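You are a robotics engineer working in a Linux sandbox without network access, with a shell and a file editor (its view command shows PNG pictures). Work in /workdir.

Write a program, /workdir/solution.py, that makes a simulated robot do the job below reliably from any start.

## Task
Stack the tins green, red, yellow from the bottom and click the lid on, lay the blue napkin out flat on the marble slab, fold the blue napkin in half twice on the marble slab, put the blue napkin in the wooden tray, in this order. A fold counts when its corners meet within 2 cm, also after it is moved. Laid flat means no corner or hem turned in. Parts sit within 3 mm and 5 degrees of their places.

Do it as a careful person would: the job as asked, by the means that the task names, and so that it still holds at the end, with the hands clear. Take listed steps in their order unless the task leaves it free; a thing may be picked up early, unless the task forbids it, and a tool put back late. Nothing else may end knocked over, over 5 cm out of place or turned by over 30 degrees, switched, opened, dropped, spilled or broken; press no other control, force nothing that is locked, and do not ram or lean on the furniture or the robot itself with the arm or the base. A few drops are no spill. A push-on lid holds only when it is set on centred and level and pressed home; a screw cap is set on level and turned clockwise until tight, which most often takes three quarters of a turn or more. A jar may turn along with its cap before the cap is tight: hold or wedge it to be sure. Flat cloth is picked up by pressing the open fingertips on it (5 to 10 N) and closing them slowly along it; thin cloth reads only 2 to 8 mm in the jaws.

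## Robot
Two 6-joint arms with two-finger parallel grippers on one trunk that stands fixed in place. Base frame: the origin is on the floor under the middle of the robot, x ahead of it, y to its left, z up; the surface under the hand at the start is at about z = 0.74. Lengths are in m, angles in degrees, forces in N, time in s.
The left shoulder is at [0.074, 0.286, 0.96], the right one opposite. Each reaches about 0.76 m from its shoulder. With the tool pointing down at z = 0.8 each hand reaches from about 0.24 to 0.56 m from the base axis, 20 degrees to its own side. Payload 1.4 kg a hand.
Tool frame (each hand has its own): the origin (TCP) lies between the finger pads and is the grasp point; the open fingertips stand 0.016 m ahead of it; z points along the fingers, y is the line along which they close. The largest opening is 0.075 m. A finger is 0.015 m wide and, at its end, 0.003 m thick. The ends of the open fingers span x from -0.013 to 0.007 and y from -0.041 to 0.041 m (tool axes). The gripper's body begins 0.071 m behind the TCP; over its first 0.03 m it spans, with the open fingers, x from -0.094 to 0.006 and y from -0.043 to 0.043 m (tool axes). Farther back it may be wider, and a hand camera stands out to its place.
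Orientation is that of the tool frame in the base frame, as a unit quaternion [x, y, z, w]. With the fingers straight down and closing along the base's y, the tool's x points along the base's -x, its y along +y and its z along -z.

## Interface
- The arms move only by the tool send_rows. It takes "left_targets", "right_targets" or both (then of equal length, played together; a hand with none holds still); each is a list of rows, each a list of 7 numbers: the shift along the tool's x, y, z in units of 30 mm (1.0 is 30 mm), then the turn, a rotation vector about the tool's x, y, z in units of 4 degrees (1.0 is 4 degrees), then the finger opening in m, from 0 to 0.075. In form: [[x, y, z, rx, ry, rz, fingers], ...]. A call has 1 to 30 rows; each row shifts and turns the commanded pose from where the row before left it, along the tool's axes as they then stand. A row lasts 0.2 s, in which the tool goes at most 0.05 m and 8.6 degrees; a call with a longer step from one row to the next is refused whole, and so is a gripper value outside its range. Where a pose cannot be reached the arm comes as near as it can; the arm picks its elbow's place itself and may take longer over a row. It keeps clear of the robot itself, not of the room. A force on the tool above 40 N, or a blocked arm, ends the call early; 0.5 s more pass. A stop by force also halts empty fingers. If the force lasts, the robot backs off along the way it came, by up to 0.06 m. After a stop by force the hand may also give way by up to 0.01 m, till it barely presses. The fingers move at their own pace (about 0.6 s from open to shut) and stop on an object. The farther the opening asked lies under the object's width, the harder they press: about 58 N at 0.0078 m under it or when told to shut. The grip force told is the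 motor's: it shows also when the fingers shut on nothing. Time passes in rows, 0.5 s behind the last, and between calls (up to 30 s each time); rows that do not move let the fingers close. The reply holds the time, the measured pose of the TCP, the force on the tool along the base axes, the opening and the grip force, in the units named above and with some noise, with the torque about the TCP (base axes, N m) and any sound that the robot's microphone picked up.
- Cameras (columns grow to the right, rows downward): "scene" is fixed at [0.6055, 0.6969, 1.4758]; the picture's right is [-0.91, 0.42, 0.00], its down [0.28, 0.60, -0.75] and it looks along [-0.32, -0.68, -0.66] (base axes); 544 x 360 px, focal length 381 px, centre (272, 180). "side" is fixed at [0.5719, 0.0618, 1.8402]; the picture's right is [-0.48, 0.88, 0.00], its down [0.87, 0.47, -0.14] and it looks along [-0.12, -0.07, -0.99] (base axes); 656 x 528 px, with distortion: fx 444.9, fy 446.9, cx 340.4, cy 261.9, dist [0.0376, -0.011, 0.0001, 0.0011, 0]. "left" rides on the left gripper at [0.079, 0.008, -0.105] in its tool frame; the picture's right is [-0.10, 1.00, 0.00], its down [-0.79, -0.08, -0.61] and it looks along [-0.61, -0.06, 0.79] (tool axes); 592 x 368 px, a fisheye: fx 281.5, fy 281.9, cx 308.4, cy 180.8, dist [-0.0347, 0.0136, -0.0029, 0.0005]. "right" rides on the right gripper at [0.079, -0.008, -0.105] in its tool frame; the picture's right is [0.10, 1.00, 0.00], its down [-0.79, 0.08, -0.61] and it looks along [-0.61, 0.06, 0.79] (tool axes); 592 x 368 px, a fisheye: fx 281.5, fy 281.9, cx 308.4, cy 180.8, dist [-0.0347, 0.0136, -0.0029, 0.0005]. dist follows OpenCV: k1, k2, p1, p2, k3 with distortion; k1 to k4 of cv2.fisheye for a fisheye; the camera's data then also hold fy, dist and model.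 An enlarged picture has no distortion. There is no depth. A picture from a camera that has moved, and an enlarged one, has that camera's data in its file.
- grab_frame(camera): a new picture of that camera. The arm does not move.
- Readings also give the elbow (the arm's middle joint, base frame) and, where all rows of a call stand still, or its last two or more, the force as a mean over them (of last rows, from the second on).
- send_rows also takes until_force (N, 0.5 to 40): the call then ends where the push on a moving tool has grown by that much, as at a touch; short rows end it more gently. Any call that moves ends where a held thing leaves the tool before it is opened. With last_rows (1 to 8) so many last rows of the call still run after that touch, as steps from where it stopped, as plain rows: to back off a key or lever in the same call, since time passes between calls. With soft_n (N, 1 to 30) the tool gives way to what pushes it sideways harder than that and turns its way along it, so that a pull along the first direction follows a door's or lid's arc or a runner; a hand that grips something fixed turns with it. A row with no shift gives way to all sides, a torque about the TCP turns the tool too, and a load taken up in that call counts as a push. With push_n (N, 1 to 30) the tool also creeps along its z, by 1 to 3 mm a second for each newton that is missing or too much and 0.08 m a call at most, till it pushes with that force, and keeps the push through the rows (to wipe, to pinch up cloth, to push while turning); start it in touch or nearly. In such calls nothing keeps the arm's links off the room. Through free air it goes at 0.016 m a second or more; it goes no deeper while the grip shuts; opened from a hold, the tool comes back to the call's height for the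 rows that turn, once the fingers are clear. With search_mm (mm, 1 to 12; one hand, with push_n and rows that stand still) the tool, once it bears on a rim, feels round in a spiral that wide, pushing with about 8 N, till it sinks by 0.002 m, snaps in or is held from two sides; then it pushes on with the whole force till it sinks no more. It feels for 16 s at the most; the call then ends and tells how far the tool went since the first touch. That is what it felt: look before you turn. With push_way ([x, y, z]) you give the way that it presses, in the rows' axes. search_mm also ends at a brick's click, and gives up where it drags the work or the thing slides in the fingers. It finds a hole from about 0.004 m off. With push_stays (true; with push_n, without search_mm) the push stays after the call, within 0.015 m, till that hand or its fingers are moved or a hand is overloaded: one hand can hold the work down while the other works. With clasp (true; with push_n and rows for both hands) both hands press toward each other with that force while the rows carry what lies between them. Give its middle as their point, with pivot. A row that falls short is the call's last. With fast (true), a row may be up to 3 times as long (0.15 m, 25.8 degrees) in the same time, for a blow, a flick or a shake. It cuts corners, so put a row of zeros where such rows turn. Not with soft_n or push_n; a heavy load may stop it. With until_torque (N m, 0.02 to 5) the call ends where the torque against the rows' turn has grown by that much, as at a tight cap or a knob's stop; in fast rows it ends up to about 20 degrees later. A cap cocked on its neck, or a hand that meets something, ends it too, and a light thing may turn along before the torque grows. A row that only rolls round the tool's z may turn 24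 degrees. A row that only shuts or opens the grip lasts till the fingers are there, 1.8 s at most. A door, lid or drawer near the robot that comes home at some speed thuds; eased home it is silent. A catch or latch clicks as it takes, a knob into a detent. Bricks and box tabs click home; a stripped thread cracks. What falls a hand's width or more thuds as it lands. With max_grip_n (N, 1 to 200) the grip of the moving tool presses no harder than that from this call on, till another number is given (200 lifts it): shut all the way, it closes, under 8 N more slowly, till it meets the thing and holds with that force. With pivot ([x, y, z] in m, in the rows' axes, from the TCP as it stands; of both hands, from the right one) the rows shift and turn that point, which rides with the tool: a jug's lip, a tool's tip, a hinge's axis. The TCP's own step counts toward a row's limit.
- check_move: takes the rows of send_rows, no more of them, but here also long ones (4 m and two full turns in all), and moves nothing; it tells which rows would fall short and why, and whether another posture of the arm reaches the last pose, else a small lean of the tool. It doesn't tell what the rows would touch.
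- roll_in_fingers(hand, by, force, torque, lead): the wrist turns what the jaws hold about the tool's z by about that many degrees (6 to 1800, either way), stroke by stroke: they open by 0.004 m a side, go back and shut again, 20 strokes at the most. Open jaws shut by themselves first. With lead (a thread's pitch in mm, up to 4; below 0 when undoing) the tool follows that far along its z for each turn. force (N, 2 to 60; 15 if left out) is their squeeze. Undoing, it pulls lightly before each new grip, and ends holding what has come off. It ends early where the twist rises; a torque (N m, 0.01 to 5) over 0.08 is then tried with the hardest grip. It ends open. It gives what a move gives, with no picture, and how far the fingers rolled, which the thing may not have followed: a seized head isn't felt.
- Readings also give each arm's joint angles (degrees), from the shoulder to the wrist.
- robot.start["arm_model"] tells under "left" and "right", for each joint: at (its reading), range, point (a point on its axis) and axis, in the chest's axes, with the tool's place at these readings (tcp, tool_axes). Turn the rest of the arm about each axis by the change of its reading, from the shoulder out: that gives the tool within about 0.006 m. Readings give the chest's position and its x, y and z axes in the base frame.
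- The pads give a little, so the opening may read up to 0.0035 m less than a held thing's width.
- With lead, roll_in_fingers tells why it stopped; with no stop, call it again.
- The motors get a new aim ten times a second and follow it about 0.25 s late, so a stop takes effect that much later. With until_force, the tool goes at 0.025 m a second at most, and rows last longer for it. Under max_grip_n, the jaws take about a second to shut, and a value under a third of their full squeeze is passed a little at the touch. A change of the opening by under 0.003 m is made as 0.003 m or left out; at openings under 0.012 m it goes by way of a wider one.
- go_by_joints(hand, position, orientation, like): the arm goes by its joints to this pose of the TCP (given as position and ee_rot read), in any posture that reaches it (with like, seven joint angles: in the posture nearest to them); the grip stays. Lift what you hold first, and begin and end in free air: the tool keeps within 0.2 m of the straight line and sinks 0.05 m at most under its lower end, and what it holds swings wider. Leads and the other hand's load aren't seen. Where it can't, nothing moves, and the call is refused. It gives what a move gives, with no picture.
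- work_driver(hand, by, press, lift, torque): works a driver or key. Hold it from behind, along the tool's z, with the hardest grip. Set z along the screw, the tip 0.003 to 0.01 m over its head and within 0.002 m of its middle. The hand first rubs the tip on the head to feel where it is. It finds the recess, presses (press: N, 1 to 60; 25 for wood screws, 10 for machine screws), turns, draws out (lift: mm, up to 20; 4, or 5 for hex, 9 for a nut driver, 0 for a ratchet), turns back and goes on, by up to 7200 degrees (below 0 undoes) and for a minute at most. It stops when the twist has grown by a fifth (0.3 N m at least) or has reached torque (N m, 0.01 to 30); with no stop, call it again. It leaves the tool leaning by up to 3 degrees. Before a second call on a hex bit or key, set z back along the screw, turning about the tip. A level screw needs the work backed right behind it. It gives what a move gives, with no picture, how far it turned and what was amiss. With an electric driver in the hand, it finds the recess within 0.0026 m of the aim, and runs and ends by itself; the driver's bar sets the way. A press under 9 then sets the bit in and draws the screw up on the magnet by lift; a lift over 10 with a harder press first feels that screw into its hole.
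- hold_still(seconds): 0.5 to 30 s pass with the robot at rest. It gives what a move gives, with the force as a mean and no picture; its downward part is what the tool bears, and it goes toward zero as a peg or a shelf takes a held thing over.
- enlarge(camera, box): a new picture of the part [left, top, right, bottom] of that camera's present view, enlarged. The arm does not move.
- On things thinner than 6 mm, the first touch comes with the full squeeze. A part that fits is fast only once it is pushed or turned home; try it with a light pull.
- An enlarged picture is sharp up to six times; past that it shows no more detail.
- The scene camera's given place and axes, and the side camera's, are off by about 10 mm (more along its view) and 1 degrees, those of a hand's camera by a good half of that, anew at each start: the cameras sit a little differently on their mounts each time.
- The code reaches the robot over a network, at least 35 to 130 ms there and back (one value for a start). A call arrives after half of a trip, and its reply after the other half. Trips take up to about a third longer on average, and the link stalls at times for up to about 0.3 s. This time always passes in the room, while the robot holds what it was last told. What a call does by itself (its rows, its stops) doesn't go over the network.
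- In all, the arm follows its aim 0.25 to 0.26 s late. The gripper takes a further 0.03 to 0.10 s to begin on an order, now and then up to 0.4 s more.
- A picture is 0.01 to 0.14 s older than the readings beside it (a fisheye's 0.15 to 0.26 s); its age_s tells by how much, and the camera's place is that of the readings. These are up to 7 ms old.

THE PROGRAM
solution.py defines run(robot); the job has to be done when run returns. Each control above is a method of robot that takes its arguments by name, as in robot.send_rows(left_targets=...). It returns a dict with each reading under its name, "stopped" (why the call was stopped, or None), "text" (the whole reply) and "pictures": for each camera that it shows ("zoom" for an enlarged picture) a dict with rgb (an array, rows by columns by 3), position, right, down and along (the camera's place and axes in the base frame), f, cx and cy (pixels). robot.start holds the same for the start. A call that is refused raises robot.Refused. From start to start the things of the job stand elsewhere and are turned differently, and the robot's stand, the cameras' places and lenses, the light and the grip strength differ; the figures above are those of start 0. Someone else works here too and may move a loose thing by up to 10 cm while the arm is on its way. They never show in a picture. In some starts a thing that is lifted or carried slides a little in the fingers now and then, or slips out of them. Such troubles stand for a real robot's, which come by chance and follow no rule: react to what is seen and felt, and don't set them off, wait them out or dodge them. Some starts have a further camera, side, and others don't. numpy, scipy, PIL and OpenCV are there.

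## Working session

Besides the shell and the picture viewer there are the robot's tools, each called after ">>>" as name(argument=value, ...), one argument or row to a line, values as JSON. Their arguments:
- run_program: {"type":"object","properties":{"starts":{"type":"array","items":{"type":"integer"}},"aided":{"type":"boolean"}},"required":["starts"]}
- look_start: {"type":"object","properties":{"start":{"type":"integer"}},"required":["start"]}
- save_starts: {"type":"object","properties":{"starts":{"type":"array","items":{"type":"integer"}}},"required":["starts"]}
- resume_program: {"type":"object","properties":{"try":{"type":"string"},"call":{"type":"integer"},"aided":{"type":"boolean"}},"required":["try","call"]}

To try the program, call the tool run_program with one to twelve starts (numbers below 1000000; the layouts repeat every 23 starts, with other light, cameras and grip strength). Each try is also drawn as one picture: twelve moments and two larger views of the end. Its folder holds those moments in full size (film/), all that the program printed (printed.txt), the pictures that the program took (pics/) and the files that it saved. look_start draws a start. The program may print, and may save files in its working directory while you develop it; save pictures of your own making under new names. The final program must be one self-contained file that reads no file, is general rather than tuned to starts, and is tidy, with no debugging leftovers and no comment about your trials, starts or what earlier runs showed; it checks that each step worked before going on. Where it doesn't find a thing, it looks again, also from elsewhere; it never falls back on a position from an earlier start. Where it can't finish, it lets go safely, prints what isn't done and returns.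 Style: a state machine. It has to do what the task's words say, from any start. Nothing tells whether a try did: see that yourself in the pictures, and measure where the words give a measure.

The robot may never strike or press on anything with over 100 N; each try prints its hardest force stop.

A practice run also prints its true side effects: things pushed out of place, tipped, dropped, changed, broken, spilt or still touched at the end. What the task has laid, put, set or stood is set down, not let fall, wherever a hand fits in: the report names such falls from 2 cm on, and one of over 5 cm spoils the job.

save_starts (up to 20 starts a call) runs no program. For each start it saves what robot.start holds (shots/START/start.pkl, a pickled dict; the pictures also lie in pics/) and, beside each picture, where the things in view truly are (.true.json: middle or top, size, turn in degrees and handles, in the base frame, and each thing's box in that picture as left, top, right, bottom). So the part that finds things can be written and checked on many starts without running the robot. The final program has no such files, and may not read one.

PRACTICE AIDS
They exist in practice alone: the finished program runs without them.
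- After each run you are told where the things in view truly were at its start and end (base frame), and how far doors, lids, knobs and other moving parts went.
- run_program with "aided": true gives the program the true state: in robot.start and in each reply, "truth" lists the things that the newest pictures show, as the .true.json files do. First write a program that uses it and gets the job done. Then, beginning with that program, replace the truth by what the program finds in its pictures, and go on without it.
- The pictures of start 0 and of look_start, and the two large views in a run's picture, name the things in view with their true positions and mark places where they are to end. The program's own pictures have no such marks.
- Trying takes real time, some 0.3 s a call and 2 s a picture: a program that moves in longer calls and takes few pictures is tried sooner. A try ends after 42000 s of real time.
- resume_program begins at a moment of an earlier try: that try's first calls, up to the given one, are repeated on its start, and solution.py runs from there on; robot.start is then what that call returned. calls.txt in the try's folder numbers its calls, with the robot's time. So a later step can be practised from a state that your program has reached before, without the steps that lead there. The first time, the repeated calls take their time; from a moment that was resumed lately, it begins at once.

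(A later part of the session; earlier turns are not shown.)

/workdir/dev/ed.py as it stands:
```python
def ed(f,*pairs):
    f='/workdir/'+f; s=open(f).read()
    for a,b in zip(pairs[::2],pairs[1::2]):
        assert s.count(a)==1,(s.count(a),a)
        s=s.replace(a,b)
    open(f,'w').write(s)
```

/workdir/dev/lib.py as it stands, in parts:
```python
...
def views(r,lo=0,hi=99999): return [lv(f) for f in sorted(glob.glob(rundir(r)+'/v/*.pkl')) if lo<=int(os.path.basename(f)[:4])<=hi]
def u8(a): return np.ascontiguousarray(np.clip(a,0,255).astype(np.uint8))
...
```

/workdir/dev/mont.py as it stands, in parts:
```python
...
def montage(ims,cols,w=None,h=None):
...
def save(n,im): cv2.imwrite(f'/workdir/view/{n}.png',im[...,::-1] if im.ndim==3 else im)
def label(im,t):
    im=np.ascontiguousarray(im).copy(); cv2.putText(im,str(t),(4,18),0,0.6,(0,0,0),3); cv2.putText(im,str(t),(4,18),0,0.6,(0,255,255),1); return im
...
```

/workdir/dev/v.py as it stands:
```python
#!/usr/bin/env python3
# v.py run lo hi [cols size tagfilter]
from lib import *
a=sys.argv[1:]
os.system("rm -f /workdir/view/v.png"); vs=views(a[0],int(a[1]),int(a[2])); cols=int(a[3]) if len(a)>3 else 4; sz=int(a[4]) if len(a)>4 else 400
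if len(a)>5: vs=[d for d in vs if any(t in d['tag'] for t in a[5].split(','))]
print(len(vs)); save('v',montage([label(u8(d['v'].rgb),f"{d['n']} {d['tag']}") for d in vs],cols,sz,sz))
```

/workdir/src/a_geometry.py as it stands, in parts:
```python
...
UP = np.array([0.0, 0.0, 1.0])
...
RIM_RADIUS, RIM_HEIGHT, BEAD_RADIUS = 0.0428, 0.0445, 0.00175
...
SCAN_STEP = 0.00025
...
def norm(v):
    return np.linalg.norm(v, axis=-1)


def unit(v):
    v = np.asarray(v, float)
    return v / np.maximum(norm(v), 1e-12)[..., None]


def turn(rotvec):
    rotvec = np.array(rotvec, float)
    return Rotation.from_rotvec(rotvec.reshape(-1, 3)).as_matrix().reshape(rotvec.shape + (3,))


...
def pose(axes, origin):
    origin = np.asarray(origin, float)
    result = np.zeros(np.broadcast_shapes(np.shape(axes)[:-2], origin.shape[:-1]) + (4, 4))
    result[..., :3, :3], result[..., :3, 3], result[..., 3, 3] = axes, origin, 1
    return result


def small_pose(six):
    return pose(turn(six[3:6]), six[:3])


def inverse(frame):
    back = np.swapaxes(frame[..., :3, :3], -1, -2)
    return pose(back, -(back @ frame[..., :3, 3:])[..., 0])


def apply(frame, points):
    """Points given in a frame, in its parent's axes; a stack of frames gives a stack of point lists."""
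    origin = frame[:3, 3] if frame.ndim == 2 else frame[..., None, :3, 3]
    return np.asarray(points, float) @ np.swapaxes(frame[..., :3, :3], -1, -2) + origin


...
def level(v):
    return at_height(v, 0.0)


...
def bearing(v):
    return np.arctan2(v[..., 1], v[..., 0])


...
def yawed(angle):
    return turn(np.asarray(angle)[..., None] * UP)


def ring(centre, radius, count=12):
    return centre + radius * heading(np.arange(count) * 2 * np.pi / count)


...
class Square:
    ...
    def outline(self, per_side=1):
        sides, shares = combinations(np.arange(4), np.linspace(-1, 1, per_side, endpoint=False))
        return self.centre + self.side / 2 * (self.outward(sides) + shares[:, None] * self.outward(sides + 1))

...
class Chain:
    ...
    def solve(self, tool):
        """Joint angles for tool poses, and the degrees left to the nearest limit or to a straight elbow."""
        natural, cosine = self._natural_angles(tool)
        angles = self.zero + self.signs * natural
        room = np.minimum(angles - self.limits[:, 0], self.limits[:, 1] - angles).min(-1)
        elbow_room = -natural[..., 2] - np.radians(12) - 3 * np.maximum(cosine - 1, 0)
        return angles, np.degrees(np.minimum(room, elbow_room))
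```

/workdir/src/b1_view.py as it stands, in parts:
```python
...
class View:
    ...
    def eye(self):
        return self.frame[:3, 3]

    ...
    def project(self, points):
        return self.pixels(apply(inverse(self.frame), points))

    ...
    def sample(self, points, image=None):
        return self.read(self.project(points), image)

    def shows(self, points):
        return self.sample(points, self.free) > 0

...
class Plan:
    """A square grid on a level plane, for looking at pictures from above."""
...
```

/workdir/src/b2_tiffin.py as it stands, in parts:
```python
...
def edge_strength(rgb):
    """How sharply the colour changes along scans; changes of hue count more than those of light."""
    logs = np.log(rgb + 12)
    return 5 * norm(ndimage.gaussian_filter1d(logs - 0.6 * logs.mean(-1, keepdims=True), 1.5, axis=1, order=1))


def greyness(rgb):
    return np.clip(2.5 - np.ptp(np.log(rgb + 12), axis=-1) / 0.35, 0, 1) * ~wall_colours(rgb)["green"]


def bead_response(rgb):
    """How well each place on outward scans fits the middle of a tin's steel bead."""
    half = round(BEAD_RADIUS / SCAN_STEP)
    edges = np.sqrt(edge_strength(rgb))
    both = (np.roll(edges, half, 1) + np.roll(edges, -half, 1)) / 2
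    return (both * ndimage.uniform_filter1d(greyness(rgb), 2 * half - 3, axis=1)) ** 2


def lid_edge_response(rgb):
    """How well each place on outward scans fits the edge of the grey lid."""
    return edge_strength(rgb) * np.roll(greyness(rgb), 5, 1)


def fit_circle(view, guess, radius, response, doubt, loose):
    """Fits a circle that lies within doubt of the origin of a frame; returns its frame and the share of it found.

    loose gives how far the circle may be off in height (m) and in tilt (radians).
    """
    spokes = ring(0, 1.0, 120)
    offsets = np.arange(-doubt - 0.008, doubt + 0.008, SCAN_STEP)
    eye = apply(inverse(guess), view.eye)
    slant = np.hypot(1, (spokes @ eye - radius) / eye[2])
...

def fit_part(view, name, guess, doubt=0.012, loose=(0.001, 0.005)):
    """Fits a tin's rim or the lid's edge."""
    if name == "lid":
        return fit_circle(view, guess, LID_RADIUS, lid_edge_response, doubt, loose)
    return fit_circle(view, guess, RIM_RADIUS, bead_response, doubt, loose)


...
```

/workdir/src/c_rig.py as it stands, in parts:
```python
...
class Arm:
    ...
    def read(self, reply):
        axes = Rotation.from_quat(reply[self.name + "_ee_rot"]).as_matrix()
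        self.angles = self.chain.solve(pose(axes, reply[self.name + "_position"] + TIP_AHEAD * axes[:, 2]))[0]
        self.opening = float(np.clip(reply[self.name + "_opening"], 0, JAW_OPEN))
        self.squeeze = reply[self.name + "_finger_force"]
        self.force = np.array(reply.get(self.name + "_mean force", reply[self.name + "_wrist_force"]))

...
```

```bash
cd /workdir; cat > /tmp/a.py <<'E'
import sys; sys.path.insert(0,'dev')
from lib import *
ims=[]
def last(run,n): return views(run,n-3,n)[-1]
for run,n in (('015_start1',123),('015_start1',173),('015_start1',260),('015_start17',144),('015_start17',164),('015_start20',280)):
    d=last(run,n); ims.append(label(u8(d['v'].rgb),f'{run} {d["n"]}'))
    print({k:(t['centre'],t['tilt']) for k,t in d['truth'].items() if 'tiffin' in k})
save('v',montage(ims,3,592,592))
E
python3 /tmp/a.py; grep -E "grip|refind|aimed" runs/015_start1/log.txt | head -24;  grep -E "grip|refind|aimed" runs/015_start17/log.txt | sed -n 6,20p
```

```text
{'green tiffin tin': ([0.3, 0.24, 0.763], 0), 'red tiffin tin': ([0.298, 0.247, 0.825], 3), 'yellow tiffin tin': ([0.304, 0.374, 0.763], 0), 'tiffin lid': ([0.275, -0.375, 0.754], 0)}
{'green tiffin tin': ([0.305, 0.238, 0.763], 0), 'red tiffin tin': ([0.306, 0.238, 0.803], 0), 'yellow tiffin tin': ([0.305, 0.241, 0.865], 4), 'tiffin lid': ([0.275, -0.375, 0.754], 0)}
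{'green tiffin tin': ([0.305, 0.238, 0.763], 0), 'red tiffin tin': ([0.305, 0.239, 0.803], 0), 'yellow tiffin tin': ([0.299, 0.236, 0.869], 3), 'tiffin lid': ([0.275, -0.375, 0.754], 0)}
{'green tiffin tin': ([0.399, 0.152, 0.763], 0), 'red tiffin tin': ([0.399, 0.154, 0.824], 3), 'yellow tiffin tin': ([0.355, 0.289, 0.763], 0), 'tiffin lid': ([0.452, -0.467, 0.754], 0)}
{'green tiffin tin': ([0.399, 0.152, 0.763], 0), 'red tiffin tin': ([0.398, 0.153, 0.806], 4), 'yellow tiffin tin': ([0.355, 0.289, 0.763], 0), 'tiffin lid': ([0.452, -0.467, 0.754], 0)}
{'green tiffin tin': ([0.392, 0.26, 0.763], 0), 'red tiffin tin': ([0.393, 0.259, 0.803], 0), 'yellow tiffin tin': ([0.39, 0.262, 0.865], 4), 'tiffin lid': ([0.453, -0.358, 0.754], 0)}
[95 139s 113r]   refind green [0.2987 0.2411 0.7855] [ 0.7 -0.2]
[99 144s 117r]   refind red [ 0.2595 -0.2492  0.7864] [-0.2  1.4]
[102 146s 119r]   refind red [ 0.2605 -0.2484  0.7873] [-0.3  1.4]
[114 157s 128r]   grip red [ -8.2 -46.7 -10.7] tilt [3.5 1.1] open 0.0034
[119 166s 139r]   grip red [ -7.7 -46.1 -12.4] tilt [-0.7  0.3] open 0.0034
[123 168s 142r]   grip red [ -6.3 -44.  -14.8] tilt [-0.  -0.7] open 0.0034
[123 168s 142r]   aimed (array([-2.,  7., 62.]), 3) [-1.4  3.5 63.5]
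[128 172s 146r]   grip red [ -4.4 -41.6 -18. ] tilt [ 0.8 -0.7] open 0.0034
[144 186s 163r]   refind red [0.3046 0.2399 0.8267] [ 0.5 -0.3]
[148 192s 168r]   refind red [0.3045 0.2394 0.8262] [ 0.5 -0.5]
[153 196s 172r]   refind yellow [0.3023 0.3746 0.786 ] [0.1 0.3]
[156 198s 174r]   refind yellow [0.3017 0.3759 0.7859] [ 0.2 -0.1]
[163 204s 180r]   grip yellow [ -4.8 -42.1 -14.5] tilt [1.4 1.5] open 0.0034
[168 213s 190r]   grip yellow [ -6.3 -43.5 -14.1] tilt [-3.1  2.5] open 0.0034
[173 217s 194r]   grip yellow [ -6.4 -43.6 -13.9] tilt [-0.   0.1] open 0.0034
[173 217s 194r]   aimed (array([-1.,  3., 62.]), 4) [ 1.3 -0.4 61.5]
[178 220s 199r]   grip yellow [ -6.5 -43.7 -13.8] tilt [-0.  -0.4] open 0.0034
[189 230s 209r]   refind yellow [0.3059 0.2378 0.8708] [ 2.9 -2.8]
[194 236s 214r]   refind yellow [0.3056 0.2391 0.8695] [ 3.7 -5.7]
[197 238s 216r]   refind yellow [0.306  0.239  0.8699] [ 3.5 -5.9]
[204 245s 223r]   grip yellow [ -4.2  42.5 -13.1] tilt [ 4.5 -4. ] open 0.0034
[209 253s 233r]   grip yellow [ -5.3  44.  -10.2] tilt [-0.5 -1.1] open 0.0034
[213 256s 237r]   grip yellow [-5.8 44.4 -9.5] tilt [-0.5 -0.2] open 0.0034
[213 256s 237r]   aimed (array([-4., -2., 66.]), 3) [-0.1 -0.  62.4]
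[116 155s 139r]   refind green [0.3999 0.1491 0.7845] [ 0.3 -0.5]
[120 159s 142r]   refind red [ 0.3886 -0.0008  0.7958] [ 0.3 -0.1]
[123 161s 144r]   refind red [ 0.3886 -0.0007  0.7958] [ 0.5 -0.4]
[134 170s 153r]   grip red [ -5.8 -42.6 -14.4] tilt [ 2.  -0.1] open 0.0036
[139 179s 164r]   grip red [ -7.1 -43.  -15.2] tilt [-2.8  2.1] open 0.0036
[144 183s 169r]   grip red [ -7.1 -43.2 -15. ] tilt [0.7 0.8] open 0.0036
[144 183s 169r]   aimed (array([ 0.,  2., 61.]), 3) [ 1.2 -0.3 61.9]
[149 186s 173r]   grip red [ -7.2 -43.3 -14.9] tilt [ 0.1 -0.1] open 0.0036
[164 200s 188r]   refind red [0.4005 0.1482 0.8291] [ 1.7 -0.3]
[168 206s 194r]   refind red [0.4002 0.149  0.8284] [ 2.6 -3.4]
[173 211s 198r]   refind yellow [0.3558 0.2856 0.7856] [ 0.  -0.1]
[176 213s 200r]   refind yellow [0.3556 0.2857 0.7863] [ 0.2 -0.2]
[187 222s 209r]   grip yellow [ -5.4 -42.6 -13.6] tilt [1.5 1.6] open 0.0034
[191 230s 219r]   grip yellow [ -6.5 -42.9 -14.5] tilt [-3.1  1.3] open 0.0034
[197 235s 225r]   grip yellow [ -6.6 -43.1 -14.2] tilt [0.7 0.7] open 0.0034
```

View /workdir/view/v.png

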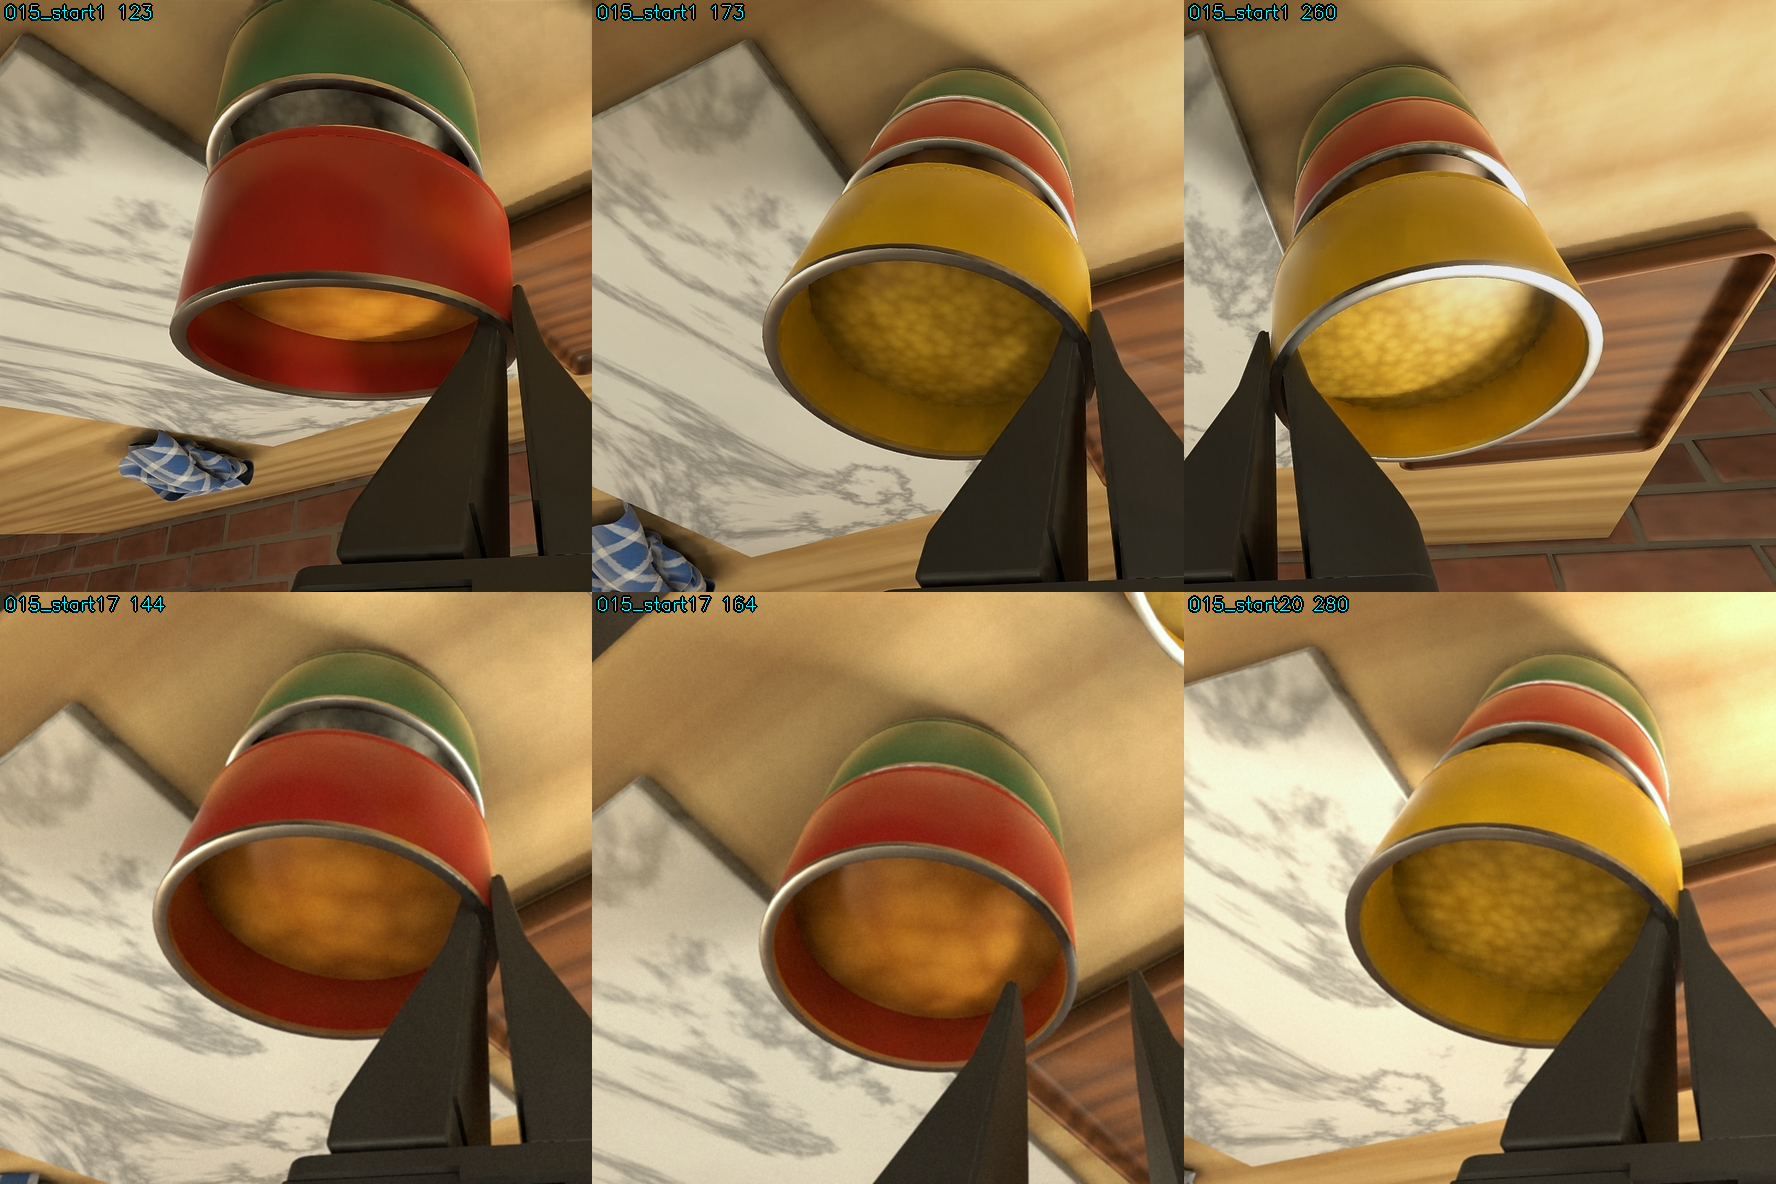

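```bash
cd /workdir; cat > /tmp/a.py <<'E'
import sys; sys.path.insert(0,'dev')
from lib import *
ims=[]
def last(run,n): return views(run,n-3,n)[-1]
def dr(im,v,P,c):
    for p in v.project(P): cv2.circle(im,tuple((p*8).round().astype(int).clip(-9999,9999).tolist()),8,c,-1,cv2.LINE_AA,3)
for run,n,nm in (('015_start1',123,'red'),('015_start1',173,'yellow'),('015_start1',260,'yellow'),('015_start17',144,'red'),('015_start17',164,'red'),('015_start20',280,'yellow')):
    d=last(run,n); v=d['v']; im=u8(v.rgb); sl=d['slab']
    dr(im,v,sl.outline(30),(0,0,255))
    T={k.split()[0]:sl.centre+yawed(sl.yaw)@(np.array(t['centre'])-d['truth']['marble slab']['top']) for k,t in d['truth'].items() if 'tin' in k}
    for k,c in T.items(): dr(im,v,ring(c+0.0215*UP,RIM_RADIUS,40),(0,255,0))
    F,q=fit_part(v,nm,pose(np.eye(3),T[nm]+0.0215*UP),0.012,(0.004,0.12)); print(q,((F[:3,3]-T[nm])*1e3).round(1),np.degrees(F[:2,2]).round(1))
    F,q=fit_part(v,nm,F,0.004,(0.02,0.5)); print('   ',q,((F[:3,3]-T[nm])*1e3).round(1),np.degrees(F[:2,2]).round(1))
    dr(im,v,apply(F,ring(0,RIM_RADIUS,60)),(255,0,255))
    ims.append(label(im,f'{run} {d["n"]}'))
save('v',montage(ims,3,592,592))
E
python3 /tmp/a.py
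```

```text
0.39166666666666666 [ 5.1 -9.6 21. ] [1.1 1. ]
    0.36666666666666664 [  6.8 -12.6  19.6] [0.3 1.7]
0.525 [ 2.8 -3.1 23.6] [ 0.1 -0.1]
    0.5166666666666667 [ 2.7 -3.  23.8] [ 0.1 -0.1]
0.55 [ 6.2  3.4 20.8] [-0.2  0.1]
    0.5583333333333333 [ 6.1  3.3 21. ] [-0.2  0. ]
0.5166666666666667 [ 0.6 -4.5 22.9] [0.5 1.1]
    0.5083333333333333 [ 0.4 -4.  23.4] [0.5 0.8]
0.675 [ 0.7 -1.7 24.1] [ 1.8 -0.4]
    0.6583333333333333 [ 0.7 -1.7 24.1] [ 1.7 -0.3]
0.49166666666666664 [ 2.9 -3.5 22.8] [ 0.5 -0. ]
    0.5 [ 2.7 -3.3 23.2] [ 0.7 -0. ]
```

View /workdir/view/v.png

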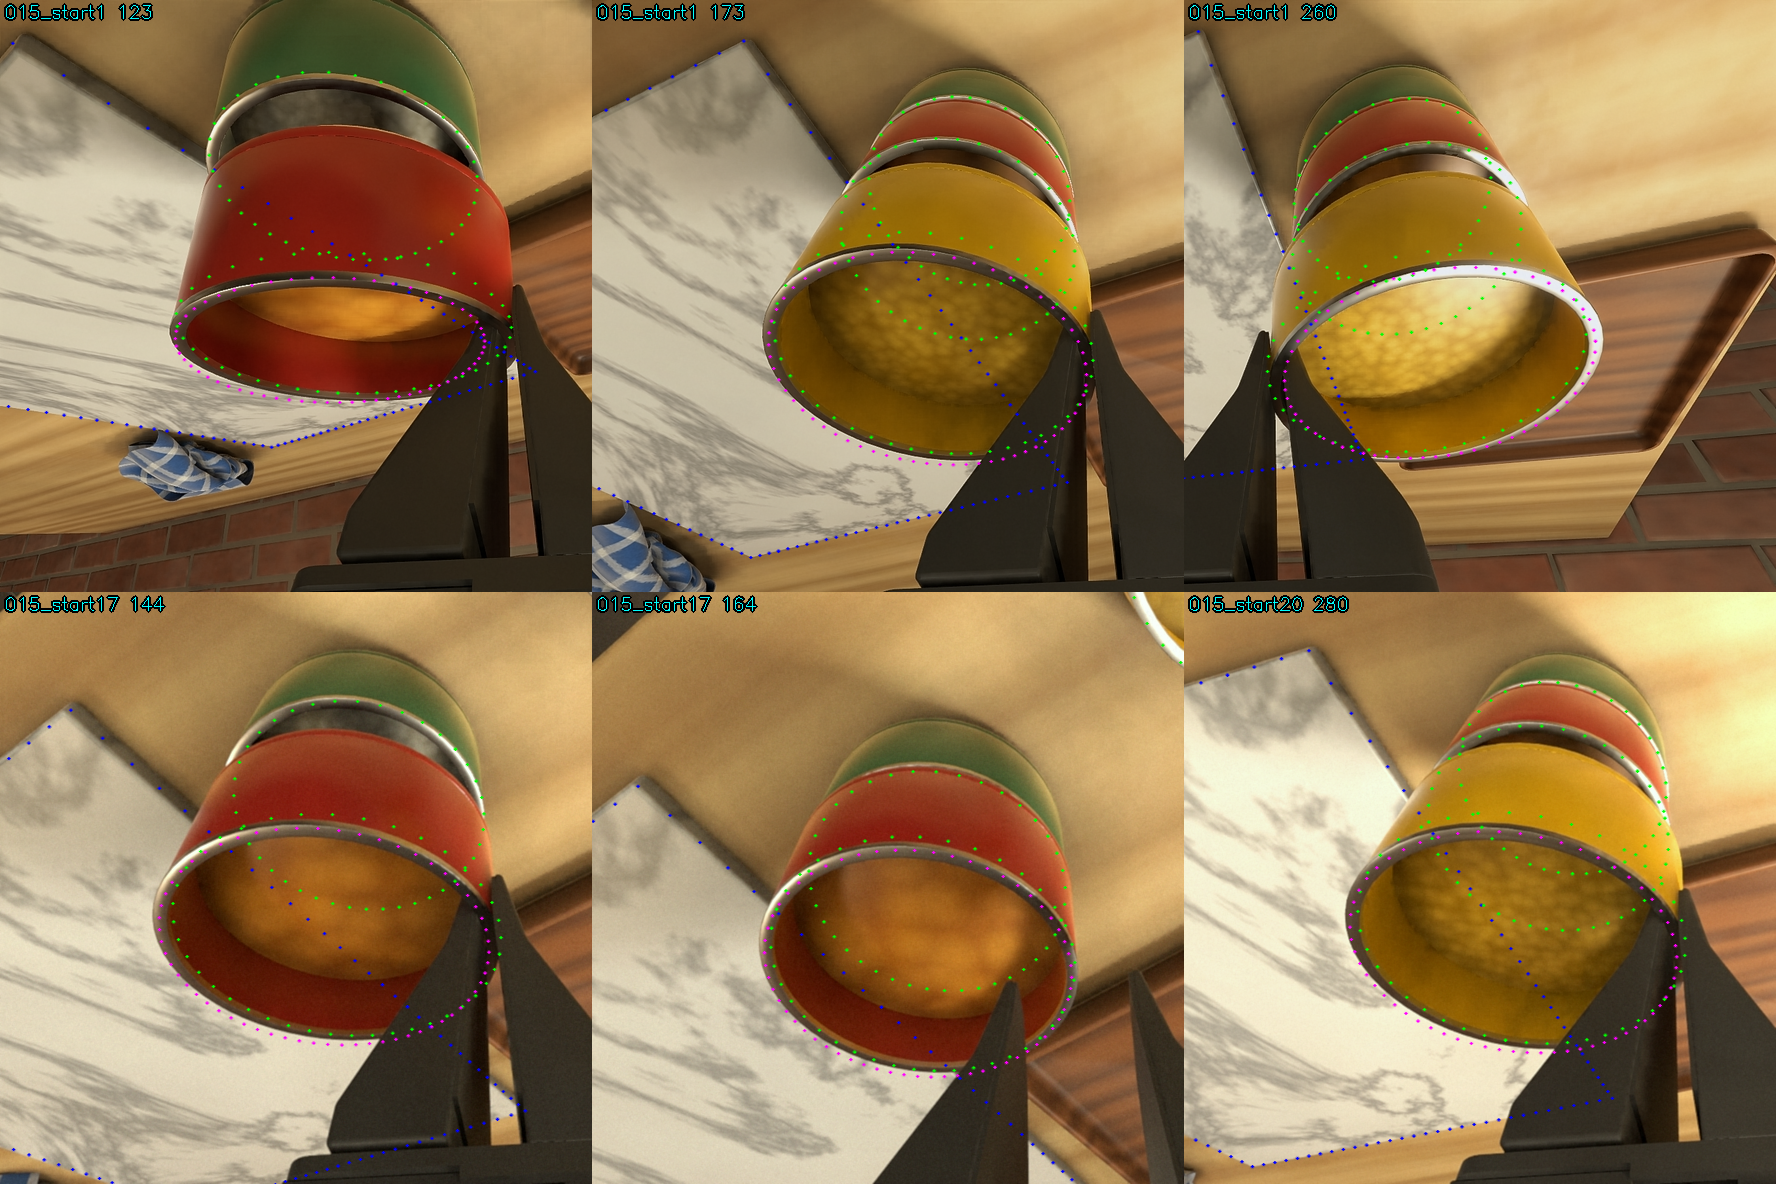

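```bash
cd /workdir; cp src/b2_tiffin.py /tmp/b2_old.py; python3 - <<'E'
s=open('src/b2_tiffin.py').read()
a=s.index('def fit_circle'); b=s.index('def fit_part')
new='''def consensus(effects, wanted, weights, spread, tolerance):
    """The values, within about spread, with which effects @ values meets the weightiest set of wanted numbers."""
    scaled = effects * spread
    products = (scaled[:, :, None] * scaled[:, None]).reshape(len(wanted), len(spread) ** 2)
    trust = np.random.default_rng(0).random((400, len(wanted))) * weights.sum() < 6 * weights
    for width in tolerance * np.array([3, 2, 1, 1]):
        normal = (trust @ products).reshape(-1, len(spread), len(spread)) + 2 * tolerance ** 2 * np.eye(len(spread))
        trials = np.linalg.solve(normal, ((trust * wanted) @ scaled)[..., None])[..., 0]
        trust = weights * np.exp(-0.5 * ((trials @ scaled.T - wanted) / width) ** 2)
    return spread * trials[np.argmax(trust.sum(1) - norm(trials) ** 2)]


def fit_circle(view, guess, radius, response, doubt, loose):
    """Fits a circle that lies within doubt of the origin of a frame; returns its frame and the share of it found.

    loose gives how far the circle may be off in height (m) and in tilt (radians).
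    """
    spokes = ring(0, 1.0, 120)
    offsets = np.arange(-doubt - 0.008, doubt + 0.008, SCAN_STEP)

    def scan(frame):
        across = unit(np.cross(np.cross(UP, spokes), apply(inverse(frame), view.eye) - radius * spokes))
        points = apply(frame, radius * spokes[:, None] + offsets[:, None] * across[:, None])
        shown = ndimage.minimum_filter1d(view.shows(points), 17, axis=1)
        return across, np.sqrt(np.tanh(response(view.sample(points))) * shown)

    across, scores = scan(guess)
    shifts = Plan(np.zeros(3), doubt, 0.0007).points.reshape(-1, 3)
    shifts = shifts[norm(shifts) <= doubt]
    along = shifts @ spokes.T
    crossings = (along + np.sqrt(radius ** 2 - norm(shifts)[:, None] ** 2 + along ** 2) - radius) * np.sum(across * spokes, 1)
    votes = ndimage.gaussian_filter1d(scores, 2 + 500 * loose[0], axis=1)
    values = np.r_[shifts[votes[np.arange(len(spokes)), np.searchsorted(offsets, crossings)].sum(1).argmax()], 0, 0]
    for window in (0.003 + 0.06 * loose[1], 0.003):
        across, scores = scan(guess @ small_pose(np.r_[values, 0]))
        peaks = (scores == ndimage.maximum_filter1d(scores, 13, axis=1)) & (scores > 0.26) & (np.abs(offsets) < window)
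        rows, columns = np.nonzero(peaks)
        effects = np.c_[across, np.cross(radius * spokes, across)[:, :2]][rows]
        wanted = offsets[columns] + effects @ values
        values = consensus(effects, wanted, scores[peaks], np.array([0.03, 0.03, loose[0], loose[1], loose[1]]), 0.0004)
    return guess @ small_pose(np.r_[values, 0]), np.sum(np.abs(effects @ values - wanted) < 0.0005) / len(spokes)


'''
open('src/b2_tiffin.py','w').write(s[:a]+new+s[b:])
E
cat > dev/t_fit.py <<'E'
import sys,time; sys.path.insert(0,'/workdir/dev')
from lib import *
import lib
if 'old' in sys.argv: exec(open('/tmp/b2_old.py').read(),lib.__dict__); fit_part=lib.fit_part
R=np.random.default_rng(1); E={}; bad=[]; t0=time.time(); N=0
for r in sorted(glob.glob('/workdir/runs/'+sys.argv[1]+'_*')):
    for d in views(os.path.basename(r),85,400)[::2]:
        v=d['v']; sl=d['slab']
        T={('lid' if 'lid' in k else k.split()[0]):(sl.centre+yawed(sl.yaw)@(np.array(t['centre'])-d['truth']['marble slab']['top']),t['tilt']) for k,t in d['truth'].items() if 'tiffin' in k}
        near=[k for k in T if norm(level(T[k][0]-d['hand'][:3,3]))<0.06]
        if not near: continue
        nm=max(near,key=lambda k:T[k][0][2]); c,tilt=T[nm]
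        if norm(c-v.eye)>0.26: continue
        h=-0.0075 if nm=='lid' else 0.0215
        g=pose(turn(R.normal(size=3)*[.05,.05,0]),c+h*UP+R.normal(size=3)*[.004,.004,.002])
        F,q=fit_part(v,nm,g,0.012,(0.004,0.12)); N+=1
        e=np.r_[q,(F[:3,3]-h*F[:3,2]-c)*1e3,np.degrees(norm(F[:2,2]))-tilt]; E.setdefault(nm,[]).append(e)
        if abs(e[-1])>1.6 or norm(e[1:4])>3.5: bad.append((os.path.basename(r),d['n'],nm,e.round(1),tilt))
for n,e in E.items(): print(n,len(e),np.mean(e,0).round(2),np.std(e,0).round(2),np.min(e,0)[0])
print(len(bad),(time.time()-t0)/N); [print(b) for b in bad[:12]]
E
python3 dev/t_fit.py 015 old | head -5; python3 dev/t_fit.py 015
```

```text
green 3 [ 0.97 -0.15  0.16  0.86  0.66] [0.01 0.51 0.1  0.41 0.1 ] 0.9583333333333334
red 30 [ 0.69  0.64 -0.33  1.83  0.23] [0.16 1.25 1.39 1.07 1.37] 0.4166666666666667
yellow 58 [ 0.66  1.48 -0.37  1.87 -0.77] [0.15 1.66 2.01 1.38 1.61] 0.3416666666666667
lid 29 [ 0.74  0.85 -0.39  1.    0.11] [0.15 1.07 1.21 1.73 1.28] 0.4166666666666667
48 0.04187162518501282
green 3 [ 0.98 -0.12  0.17  0.81  0.65] [0.02 0.49 0.11 0.36 0.14] 0.9583333333333334
red 30 [ 0.72  0.55 -0.35  1.43  0.39] [0.15 1.47 1.53 0.94 1.1 ] 0.5416666666666666
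yellow 58 [ 0.71  1.31  0.01  1.88 -0.45] [0.13 1.33 1.48 1.1  1.21] 0.525
lid 29 [ 0.77  0.84 -0.32  1.22  0.34] [0.12 1.06 1.4  1.14 1.29] 0.55
34 0.02366456389427185
('015_start1', 102, 'red', array([ 0.8,  1.4, -1.3,  3. ,  1.8]), 0)
('015_start1', 119, 'red', array([ 0.6,  3.8, -3.5,  2.5, -1.1]), 3)
('015_start1', 128, 'red', array([ 0.6,  2.6, -2.3,  3. , -2.5]), 3)
('015_start1', 168, 'yellow', array([ 0.5,  3.1, -3.6,  1.7,  3.2]), 1)
('015_start1', 178, 'yellow', array([ 0.6,  2. , -1.1,  3.9, -1.8]), 4)
('015_start1', 213, 'yellow', array([ 0.6,  2.7,  1.6,  2. , -1.6]), 3)
('015_start1', 233, 'yellow', array([ 0.9,  2.6,  0.8,  2.4, -1.4]), 5)
('015_start1', 241, 'yellow', array([ 0.8,  2.4,  0.9,  2.5, -1.3]), 5)
('015_start1', 256, 'yellow', array([ 0.6,  4.5,  2.5, -0. , -1. ]), 2)
('015_start1', 265, 'yellow', array([ 0.6,  2.7,  1.6,  2.2, -1. ]), 3)
('015_start1', 283, 'lid', array([ 0.9,  2.2, -2.8, -0. ,  0.6]), 0)
('015_start1', 334, 'lid', array([ 0.7,  2.6, -0.2,  2.7,  0.3]), 0)
```

```bash
cd /workdir; cat > /tmp/a.py <<'E'
import sys; sys.path.insert(0,'dev')
from lib import *
ims=[]
for run,n,nm in (('015_start1',102,'red'),('015_start1',128,'red'),('015_start1',168,'yellow'),('015_start1',178,'yellow'),('015_start1',213,'yellow'),('015_start1',233,'yellow'),('015_start17',164,'red'),('015_start20',280,'yellow')):
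    d=views(run,n,n)[0]; v=d['v']; sl=d['slab']
    t=[t for k,t in d['truth'].items() if nm in k][0]; c=sl.centre+yawed(sl.yaw)@(np.array(t['centre'])-d['truth']['marble slab']['top'])
    F,q=fit_part(v,nm,pose(np.eye(3),c+0.0215*UP),0.012,(0.004,0.12)); print(n,q,((F[:3,3]-0.0215*F[:3,2]-c)*1e3).round(1),np.degrees(F[:2,2]).round(1),t['tilt'],{k:t[k] for k in t if k not in('name','centre','box','tilt')})
    F=F@pose(yawed(bearing(apply(inverse(F),v.eye))),np.zeros(3))
    sp=ring(0,1.0,400); off=np.arange(-0.008,0.008,0.0001)
    ac=unit(np.cross(np.cross(UP,sp),apply(inverse(F),v.eye)-RIM_RADIUS*sp))
    im=u8(v.sample(apply(F,RIM_RADIUS*sp[:,None]+off[:,None]*ac[:,None]))).transpose(1,0,2).copy()
    im[[62,98],::4]=(255,0,255)
    ims.append(label(cv2.resize(im,(800,160)),n))
save('v',montage(ims,2))
E
python3 /tmp/a.py
```

```text
102 0.8 [ 1.4 -1.2  3. ] [-0.2  1.7] 0 {'size': [0.088, 0.088, 0.046], 'yaw': -91.0, 'foot_top_z': [0.74, 0.786]}
128 0.575 [ 3.1 -3.3  2.6] [-0.3 -0.1] 3 {'size': [0.088, 0.088, 0.046], 'yaw': -52.0, 'foot_top_z': [0.786, 0.837]}
168 0.5333333333333333 [ 2.7 -2.9  2.2] [-3.1  2.3] 1 {'size': [0.088, 0.088, 0.046], 'yaw': -70.0, 'foot_top_z': [0.841, 0.889]}
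178 0.5333333333333333 [ 1.9 -1.1  4.1] [ 0.1 -2.2] 4 {'size': [0.088, 0.088, 0.046], 'yaw': -70.0, 'foot_top_z': [0.827, 0.88]}
213 0.5916666666666667 [2.6 1.5 2. ] [-0.   1.4] 3 {'size': [0.088, 0.088, 0.046], 'yaw': -67.0, 'foot_top_z': [0.843, 0.895]}
233 0.875 [2.6 0.9 2.3] [3.2 1.7] 5 {'size': [0.088, 0.088, 0.046], 'yaw': -66.0, 'foot_top_z': [0.819, 0.873]}
164 0.8333333333333334 [-1.1  0.3  1.8] [ 3.5 -3.4] 4 {'size': [0.088, 0.088, 0.046], 'yaw': -20.0, 'foot_top_z': [0.779, 0.834]}
280 0.5083333333333333 [ 2.7 -2.5  2. ] [-0.1 -1.3] 4 {'size': [0.088, 0.088, 0.046], 'yaw': -14.0, 'foot_top_z': [0.838, 0.892]}
```

View /workdir/view/v.png

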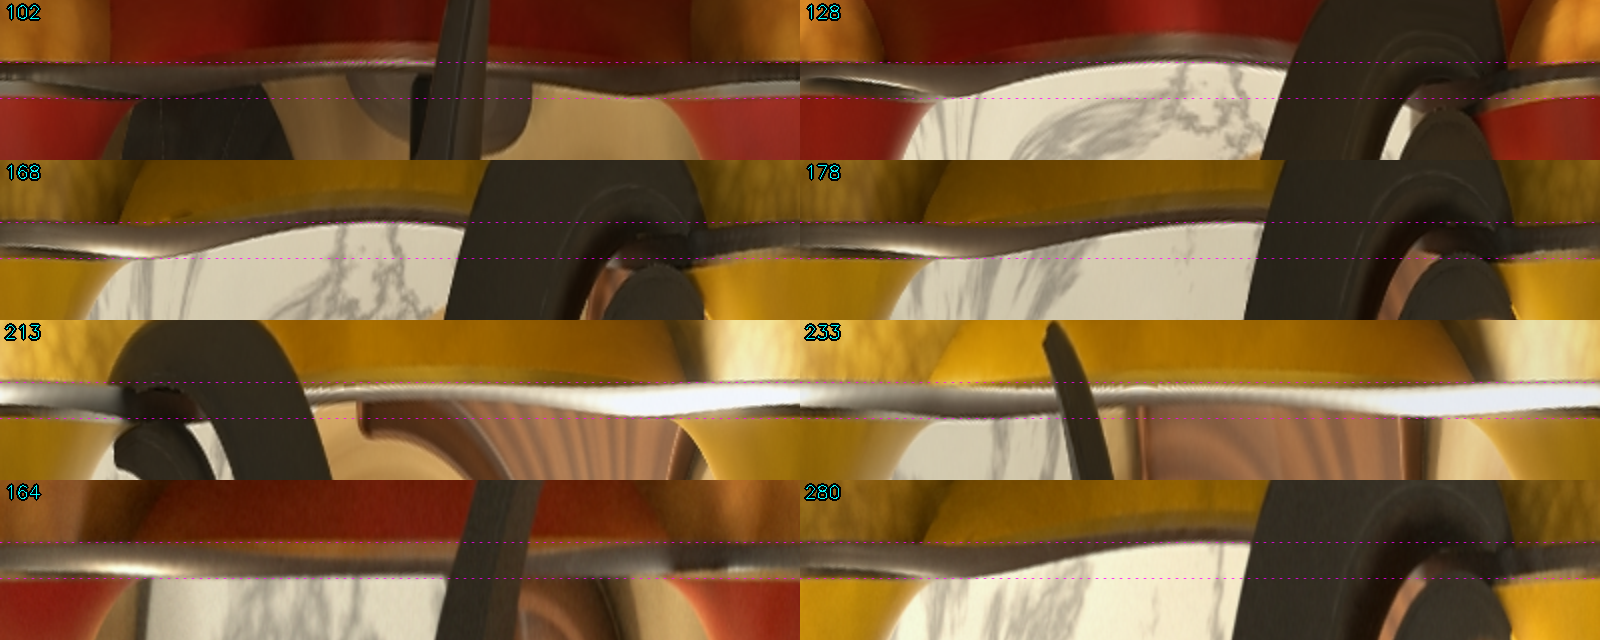

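```bash
cd /workdir; python3 - <<'E'
import sys; sys.path.insert(0,'dev')
from ed import ed
s=open('src/b2_tiffin.py').read()
a=s.index('def bead_response'); b=s.index('def consensus')
new='''def steel_edge_response(rgb):
    """How well each place on outward scans fits the outer edge of something grey."""
    return edge_strength(rgb) * np.roll(greyness(rgb), 4, 1)


def bead_response(rgb):
    """How well each place on outward scans fits the middle of a tin's steel bead, whose inner side mirrors the wall."""
    half = round(BEAD_RADIUS / SCAN_STEP)
    return np.roll(steel_edge_response(rgb), -half, 1) * np.roll(0.6 + 0.4 * np.tanh(2 * edge_strength(rgb)), half, 1)


'''
open('src/b2_tiffin.py','w').write((s[:a]+new+s[b:]).replace('lid_edge_response','steel_edge_response'))
E
python3 dev/t_fit.py 015; python3 /tmp/a.py | cut -c1-70
```

```text
green 3 [ 0.98 -0.11  0.2   1.08  0.57] [0.01 0.57 0.15 0.33 0.1 ] 0.9666666666666667
red 30 [ 0.71  0.25 -0.22  0.85  0.46] [0.12 1.04 1.28 0.96 0.58] 0.5333333333333333
yellow 58 [0.7  0.69 0.13 1.04 0.34] [0.1  0.96 1.08 1.02 0.49] 0.55
lid 29 [ 0.77  0.7  -0.23  1.24  0.51] [0.12 1.24 1.49 1.18 1.5 ] 0.5666666666666667
11 0.030403276284535725
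('015_start1', 283, 'lid', array([ 0.9,  2.2, -2.8, -0. ,  0.5]), 0)
('015_start1', 334, 'lid', array([ 0.7,  2.6, -0.2,  2.7,  0.3]), 0)
('015_start1', 359, 'lid', array([ 0.7, -1.8,  3.2,  1.7,  6.2]), 7)
('015_start1', 368, 'lid', array([ 0.8, -2.7,  2.4,  2.7,  4.9]), 7)
('015_start11', 86, 'red', array([ 0.7,  0. , -2. ,  0.4,  1.8]), 0)
('015_start11', 95, 'red', array([ 0.5, -1.3, -0.3,  3.4,  0.6]), 1)
('015_start11', 188, 'lid', array([ 0.8, -0.4, -1.8,  3.3, -0.5]), 1)
('015_start4', 229, 'lid', array([ 0.6,  0.6, -0.5,  2.4, -1.6]), 4)
('015_start7', 96, 'red', array([ 0.6, -0.8, -3.7, -1.6,  1.3]), 2)
('015_start7', 132, 'yellow', array([ 0.8,  4.1, -0. , -1.8,  1.6]), 0)
('015_start7', 298, 'lid', array([0.8, 3.3, 1.8, 1.4, 0.4]), 0)
102 0.8083333333333333 [ 1.4 -0.7  1.8] [-0.1 -0. ] 0 {'size': [0.088,
128 0.6166666666666667 [ 1.7 -1.2  1.5] [ 1.6 -2.5] 3 {'size': [0.088,
168 0.5833333333333334 [ 0.8 -0.5  1.8] [-0.3 -0.1] 1 {'size': [0.088,
178 0.5833333333333334 [ 0.4 -0.3  2.6] [ 3.  -3.1] 4 {'size': [0.088,
213 0.6333333333333333 [0.2 0.5 2.5] [2.3 1.7] 3 {'size': [0.088, 0.08
233 0.775 [1.3 0.6 1.9] [5.4 1.4] 5 {'size': [0.088, 0.088, 0.046], 'y
164 0.7333333333333333 [-1.   0.2  1.3] [ 3.5 -3.3] 4 {'size': [0.088,
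280 0.5833333333333334 [ 0.7 -1.1  1. ] [ 3.  -2.7] 4 {'size': [0.088,
```

View /workdir/view/v.png

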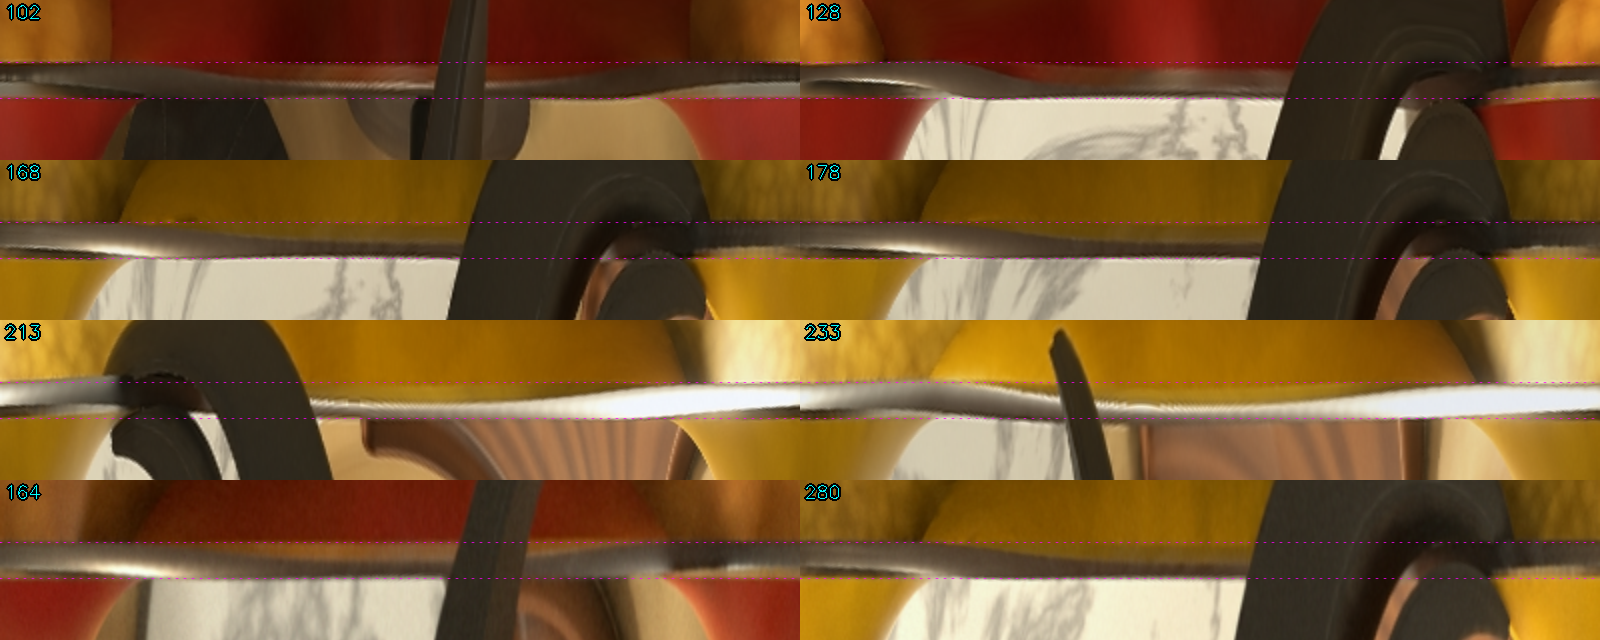

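```bash
cd /workdir; cat > /tmp/a.py <<'E'
import sys; sys.path.insert(0,'dev')
from lib import *
for d in views('015_start20',158,282):
    print(d['n'],(d['hand'][:3,3]*1e3).round(),d['opening'],[(k[0],(np.array(t['centre'])*1e3).round().astype(int).tolist(),t['tilt']) for k,t in d['truth'].items() if 'tin' in k and 'green' not in k])
E
python3 /tmp/a.py; sed -n '172,186p' runs/015_start20/calls.txt | cut -c1-200; grep -E "^\[(16|17|18|19|20)[0-9] " runs/015_start20/log.txt | cut -c1-130; python3 dev/v.py 015_start4 73 112 5 330
```

```text
161 [392. 263. 868.] 0.075 [('r', [392, 264, 803], 0), ('y', [388, 417, 763], 0)]
166 [373. 457. 809.] 0.0304 [('r', [392, 264, 803], 0), ('y', [388, 417, 763], 0)]
169 [370. 455. 797.] 0.0304 [('r', [392, 264, 803], 0), ('y', [388, 417, 763], 0)]
177 [365. 452. 784.] 0.0034 [('r', [392, 264, 803], 0), ('y', [385, 417, 776], 1)]
183 [ 273.  243. 1060.] 0.0748 [('r', [392, 264, 803], 0), ('y', [378, 404, 763], 0)]
187 [ 275. -284. 1066.] 0.0747 [('r', [392, 264, 803], 0), ('y', [378, 404, 763], 0)]
191 [394. 263. 862.] 0.0748 [('r', [392, 264, 803], 0), ('y', [378, 404, 763], 0)]
196 [362. 441. 812.] 0.0301 [('r', [392, 264, 803], 0), ('y', [378, 404, 763], 0)]
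199 [362. 441. 799.] 0.0301 [('r', [392, 264, 803], 0), ('y', [378, 404, 763], 0)]
207 [357. 438. 785.] 0.0034 [('r', [392, 264, 803], 0), ('y', [375, 402, 778], 1)]
213 [ 254.  210. 1050.] 0.075 [('r', [392, 264, 803], 0), ('y', [370, 422, 763], 0)]
217 [ 311. -293. 1029.] 0.0747 [('r', [392, 264, 803], 0), ('y', [370, 422, 763], 0)]
221 [392. 262. 867.] 0.075 [('r', [392, 264, 803], 0), ('y', [370, 422, 763], 0)]
226 [384. 380. 812.] 0.0301 [('r', [392, 264, 803], 0), ('y', [370, 422, 763], 0)]
229 [382. 379. 798.] 0.0301 [('r', [392, 264, 803], 0), ('y', [370, 422, 763], 0)]
238 [377. 377. 785.] 0.0034 [('r', [392, 264, 803], 0), ('y', [366, 420, 777], 1)]
244 [ 365.  283. 1077.] 0.075 [('r', [393, 259, 803], 0), ('y', [375, 351, 763], 0)]
247 [ 280.  337. 1082.] 0.075 [('r', [393, 259, 803], 0), ('y', [375, 351, 763], 0)]
251 [ 277. -364. 1182.] 0.0747 [('r', [393, 259, 803], 0), ('y', [375, 351, 763], 0)]
255 [392. 258. 863.] 0.075 [('r', [393, 259, 803], 0), ('y', [375, 351, 763], 0)]
260 [364. 390. 809.] 0.0295 [('r', [393, 259, 803], 0), ('y', [375, 351, 763], 0)]
263 [363. 391. 798.] 0.0295 [('r', [393, 259, 803], 0), ('y', [375, 351, 763], 0)]
271 [358. 390. 785.] 0.0034 [('r', [393, 259, 803], 0), ('y', [369, 351, 778], 1)]
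275 [395. 300. 870.] 0.0033 [('r', [393, 259, 803], 0), ('y', [394, 261, 863], 0)]
280 [391. 301. 874.] 0.0033 [('r', [393, 259, 803], 0), ('y', [390, 262, 865], 4)]
172 197.8 s send_rows
173 198.5 s send_rows
174 199.5 s send_rows
175 200.6 s send_rows
176 201.7 s hold_still
177 201.7 s enlarge
178 203.9 s send_rows
179 204.9 s send_rows
180 206.2 s send_rows
181 210.1 s send_rows
182 211.1 s hold_still
183 211.1 s enlarge
184 216.1 s send_rows
185 217.8 s send_rows
186 218.8 s hold_still
[161 189s 179r]   refind red [0.3895 0.262  0.8252] [-0.6 -0.1]
[166 193s 183r]   refind yellow [0.385  0.414  0.7861] [-0.4  0.1]
[169 195s 185r]   refind yellow [0.3848 0.414  0.7862] [-0.1  0.4]
[177 202s 192r]   grip yellow [ -5.6 -42.1 -15.1] tilt [0.6 1.9] open 0.0034
[178 204s 195r]   REPLY send_rows stopped in row 6 (left hand): the held thing left the tool; the commanded pose is now the measur
[178 204s 195r] SETBACK move_part Setback('the arm was stopped: stopped in row 6 (left hand): the held thing left the tool; the co
[180 206s 196r] STATE -> find_parts
[187 219s 206r] STATE -> move_part
[188 221s 207r] PLAN yellow left [0.3912 0.2622 0.8617]
[191 224s 210r]   refind red [0.3898 0.2619 0.8249] [-0.7 -0. ]
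[196 228s 214r]   refind yellow [0.3757 0.401  0.786 ] [-0.4  0.1]
[199 230s 216r]   refind yellow [0.3759 0.4005 0.786 ] [-0.2  0.4]
[207 237s 223r]   grip yellow [ -6.3 -43.1 -14.4] tilt [-0.1  1.6] open 0.0034
[208 239s 224r]   REPLY send_rows stopped in row 6 (left hand): the held thing left the tool; the commanded pose is now the measur
[208 239s 224r] SETBACK move_part Setback('the arm was stopped: stopped in row 6 (left hand): the held thing left the tool; the co
10
```

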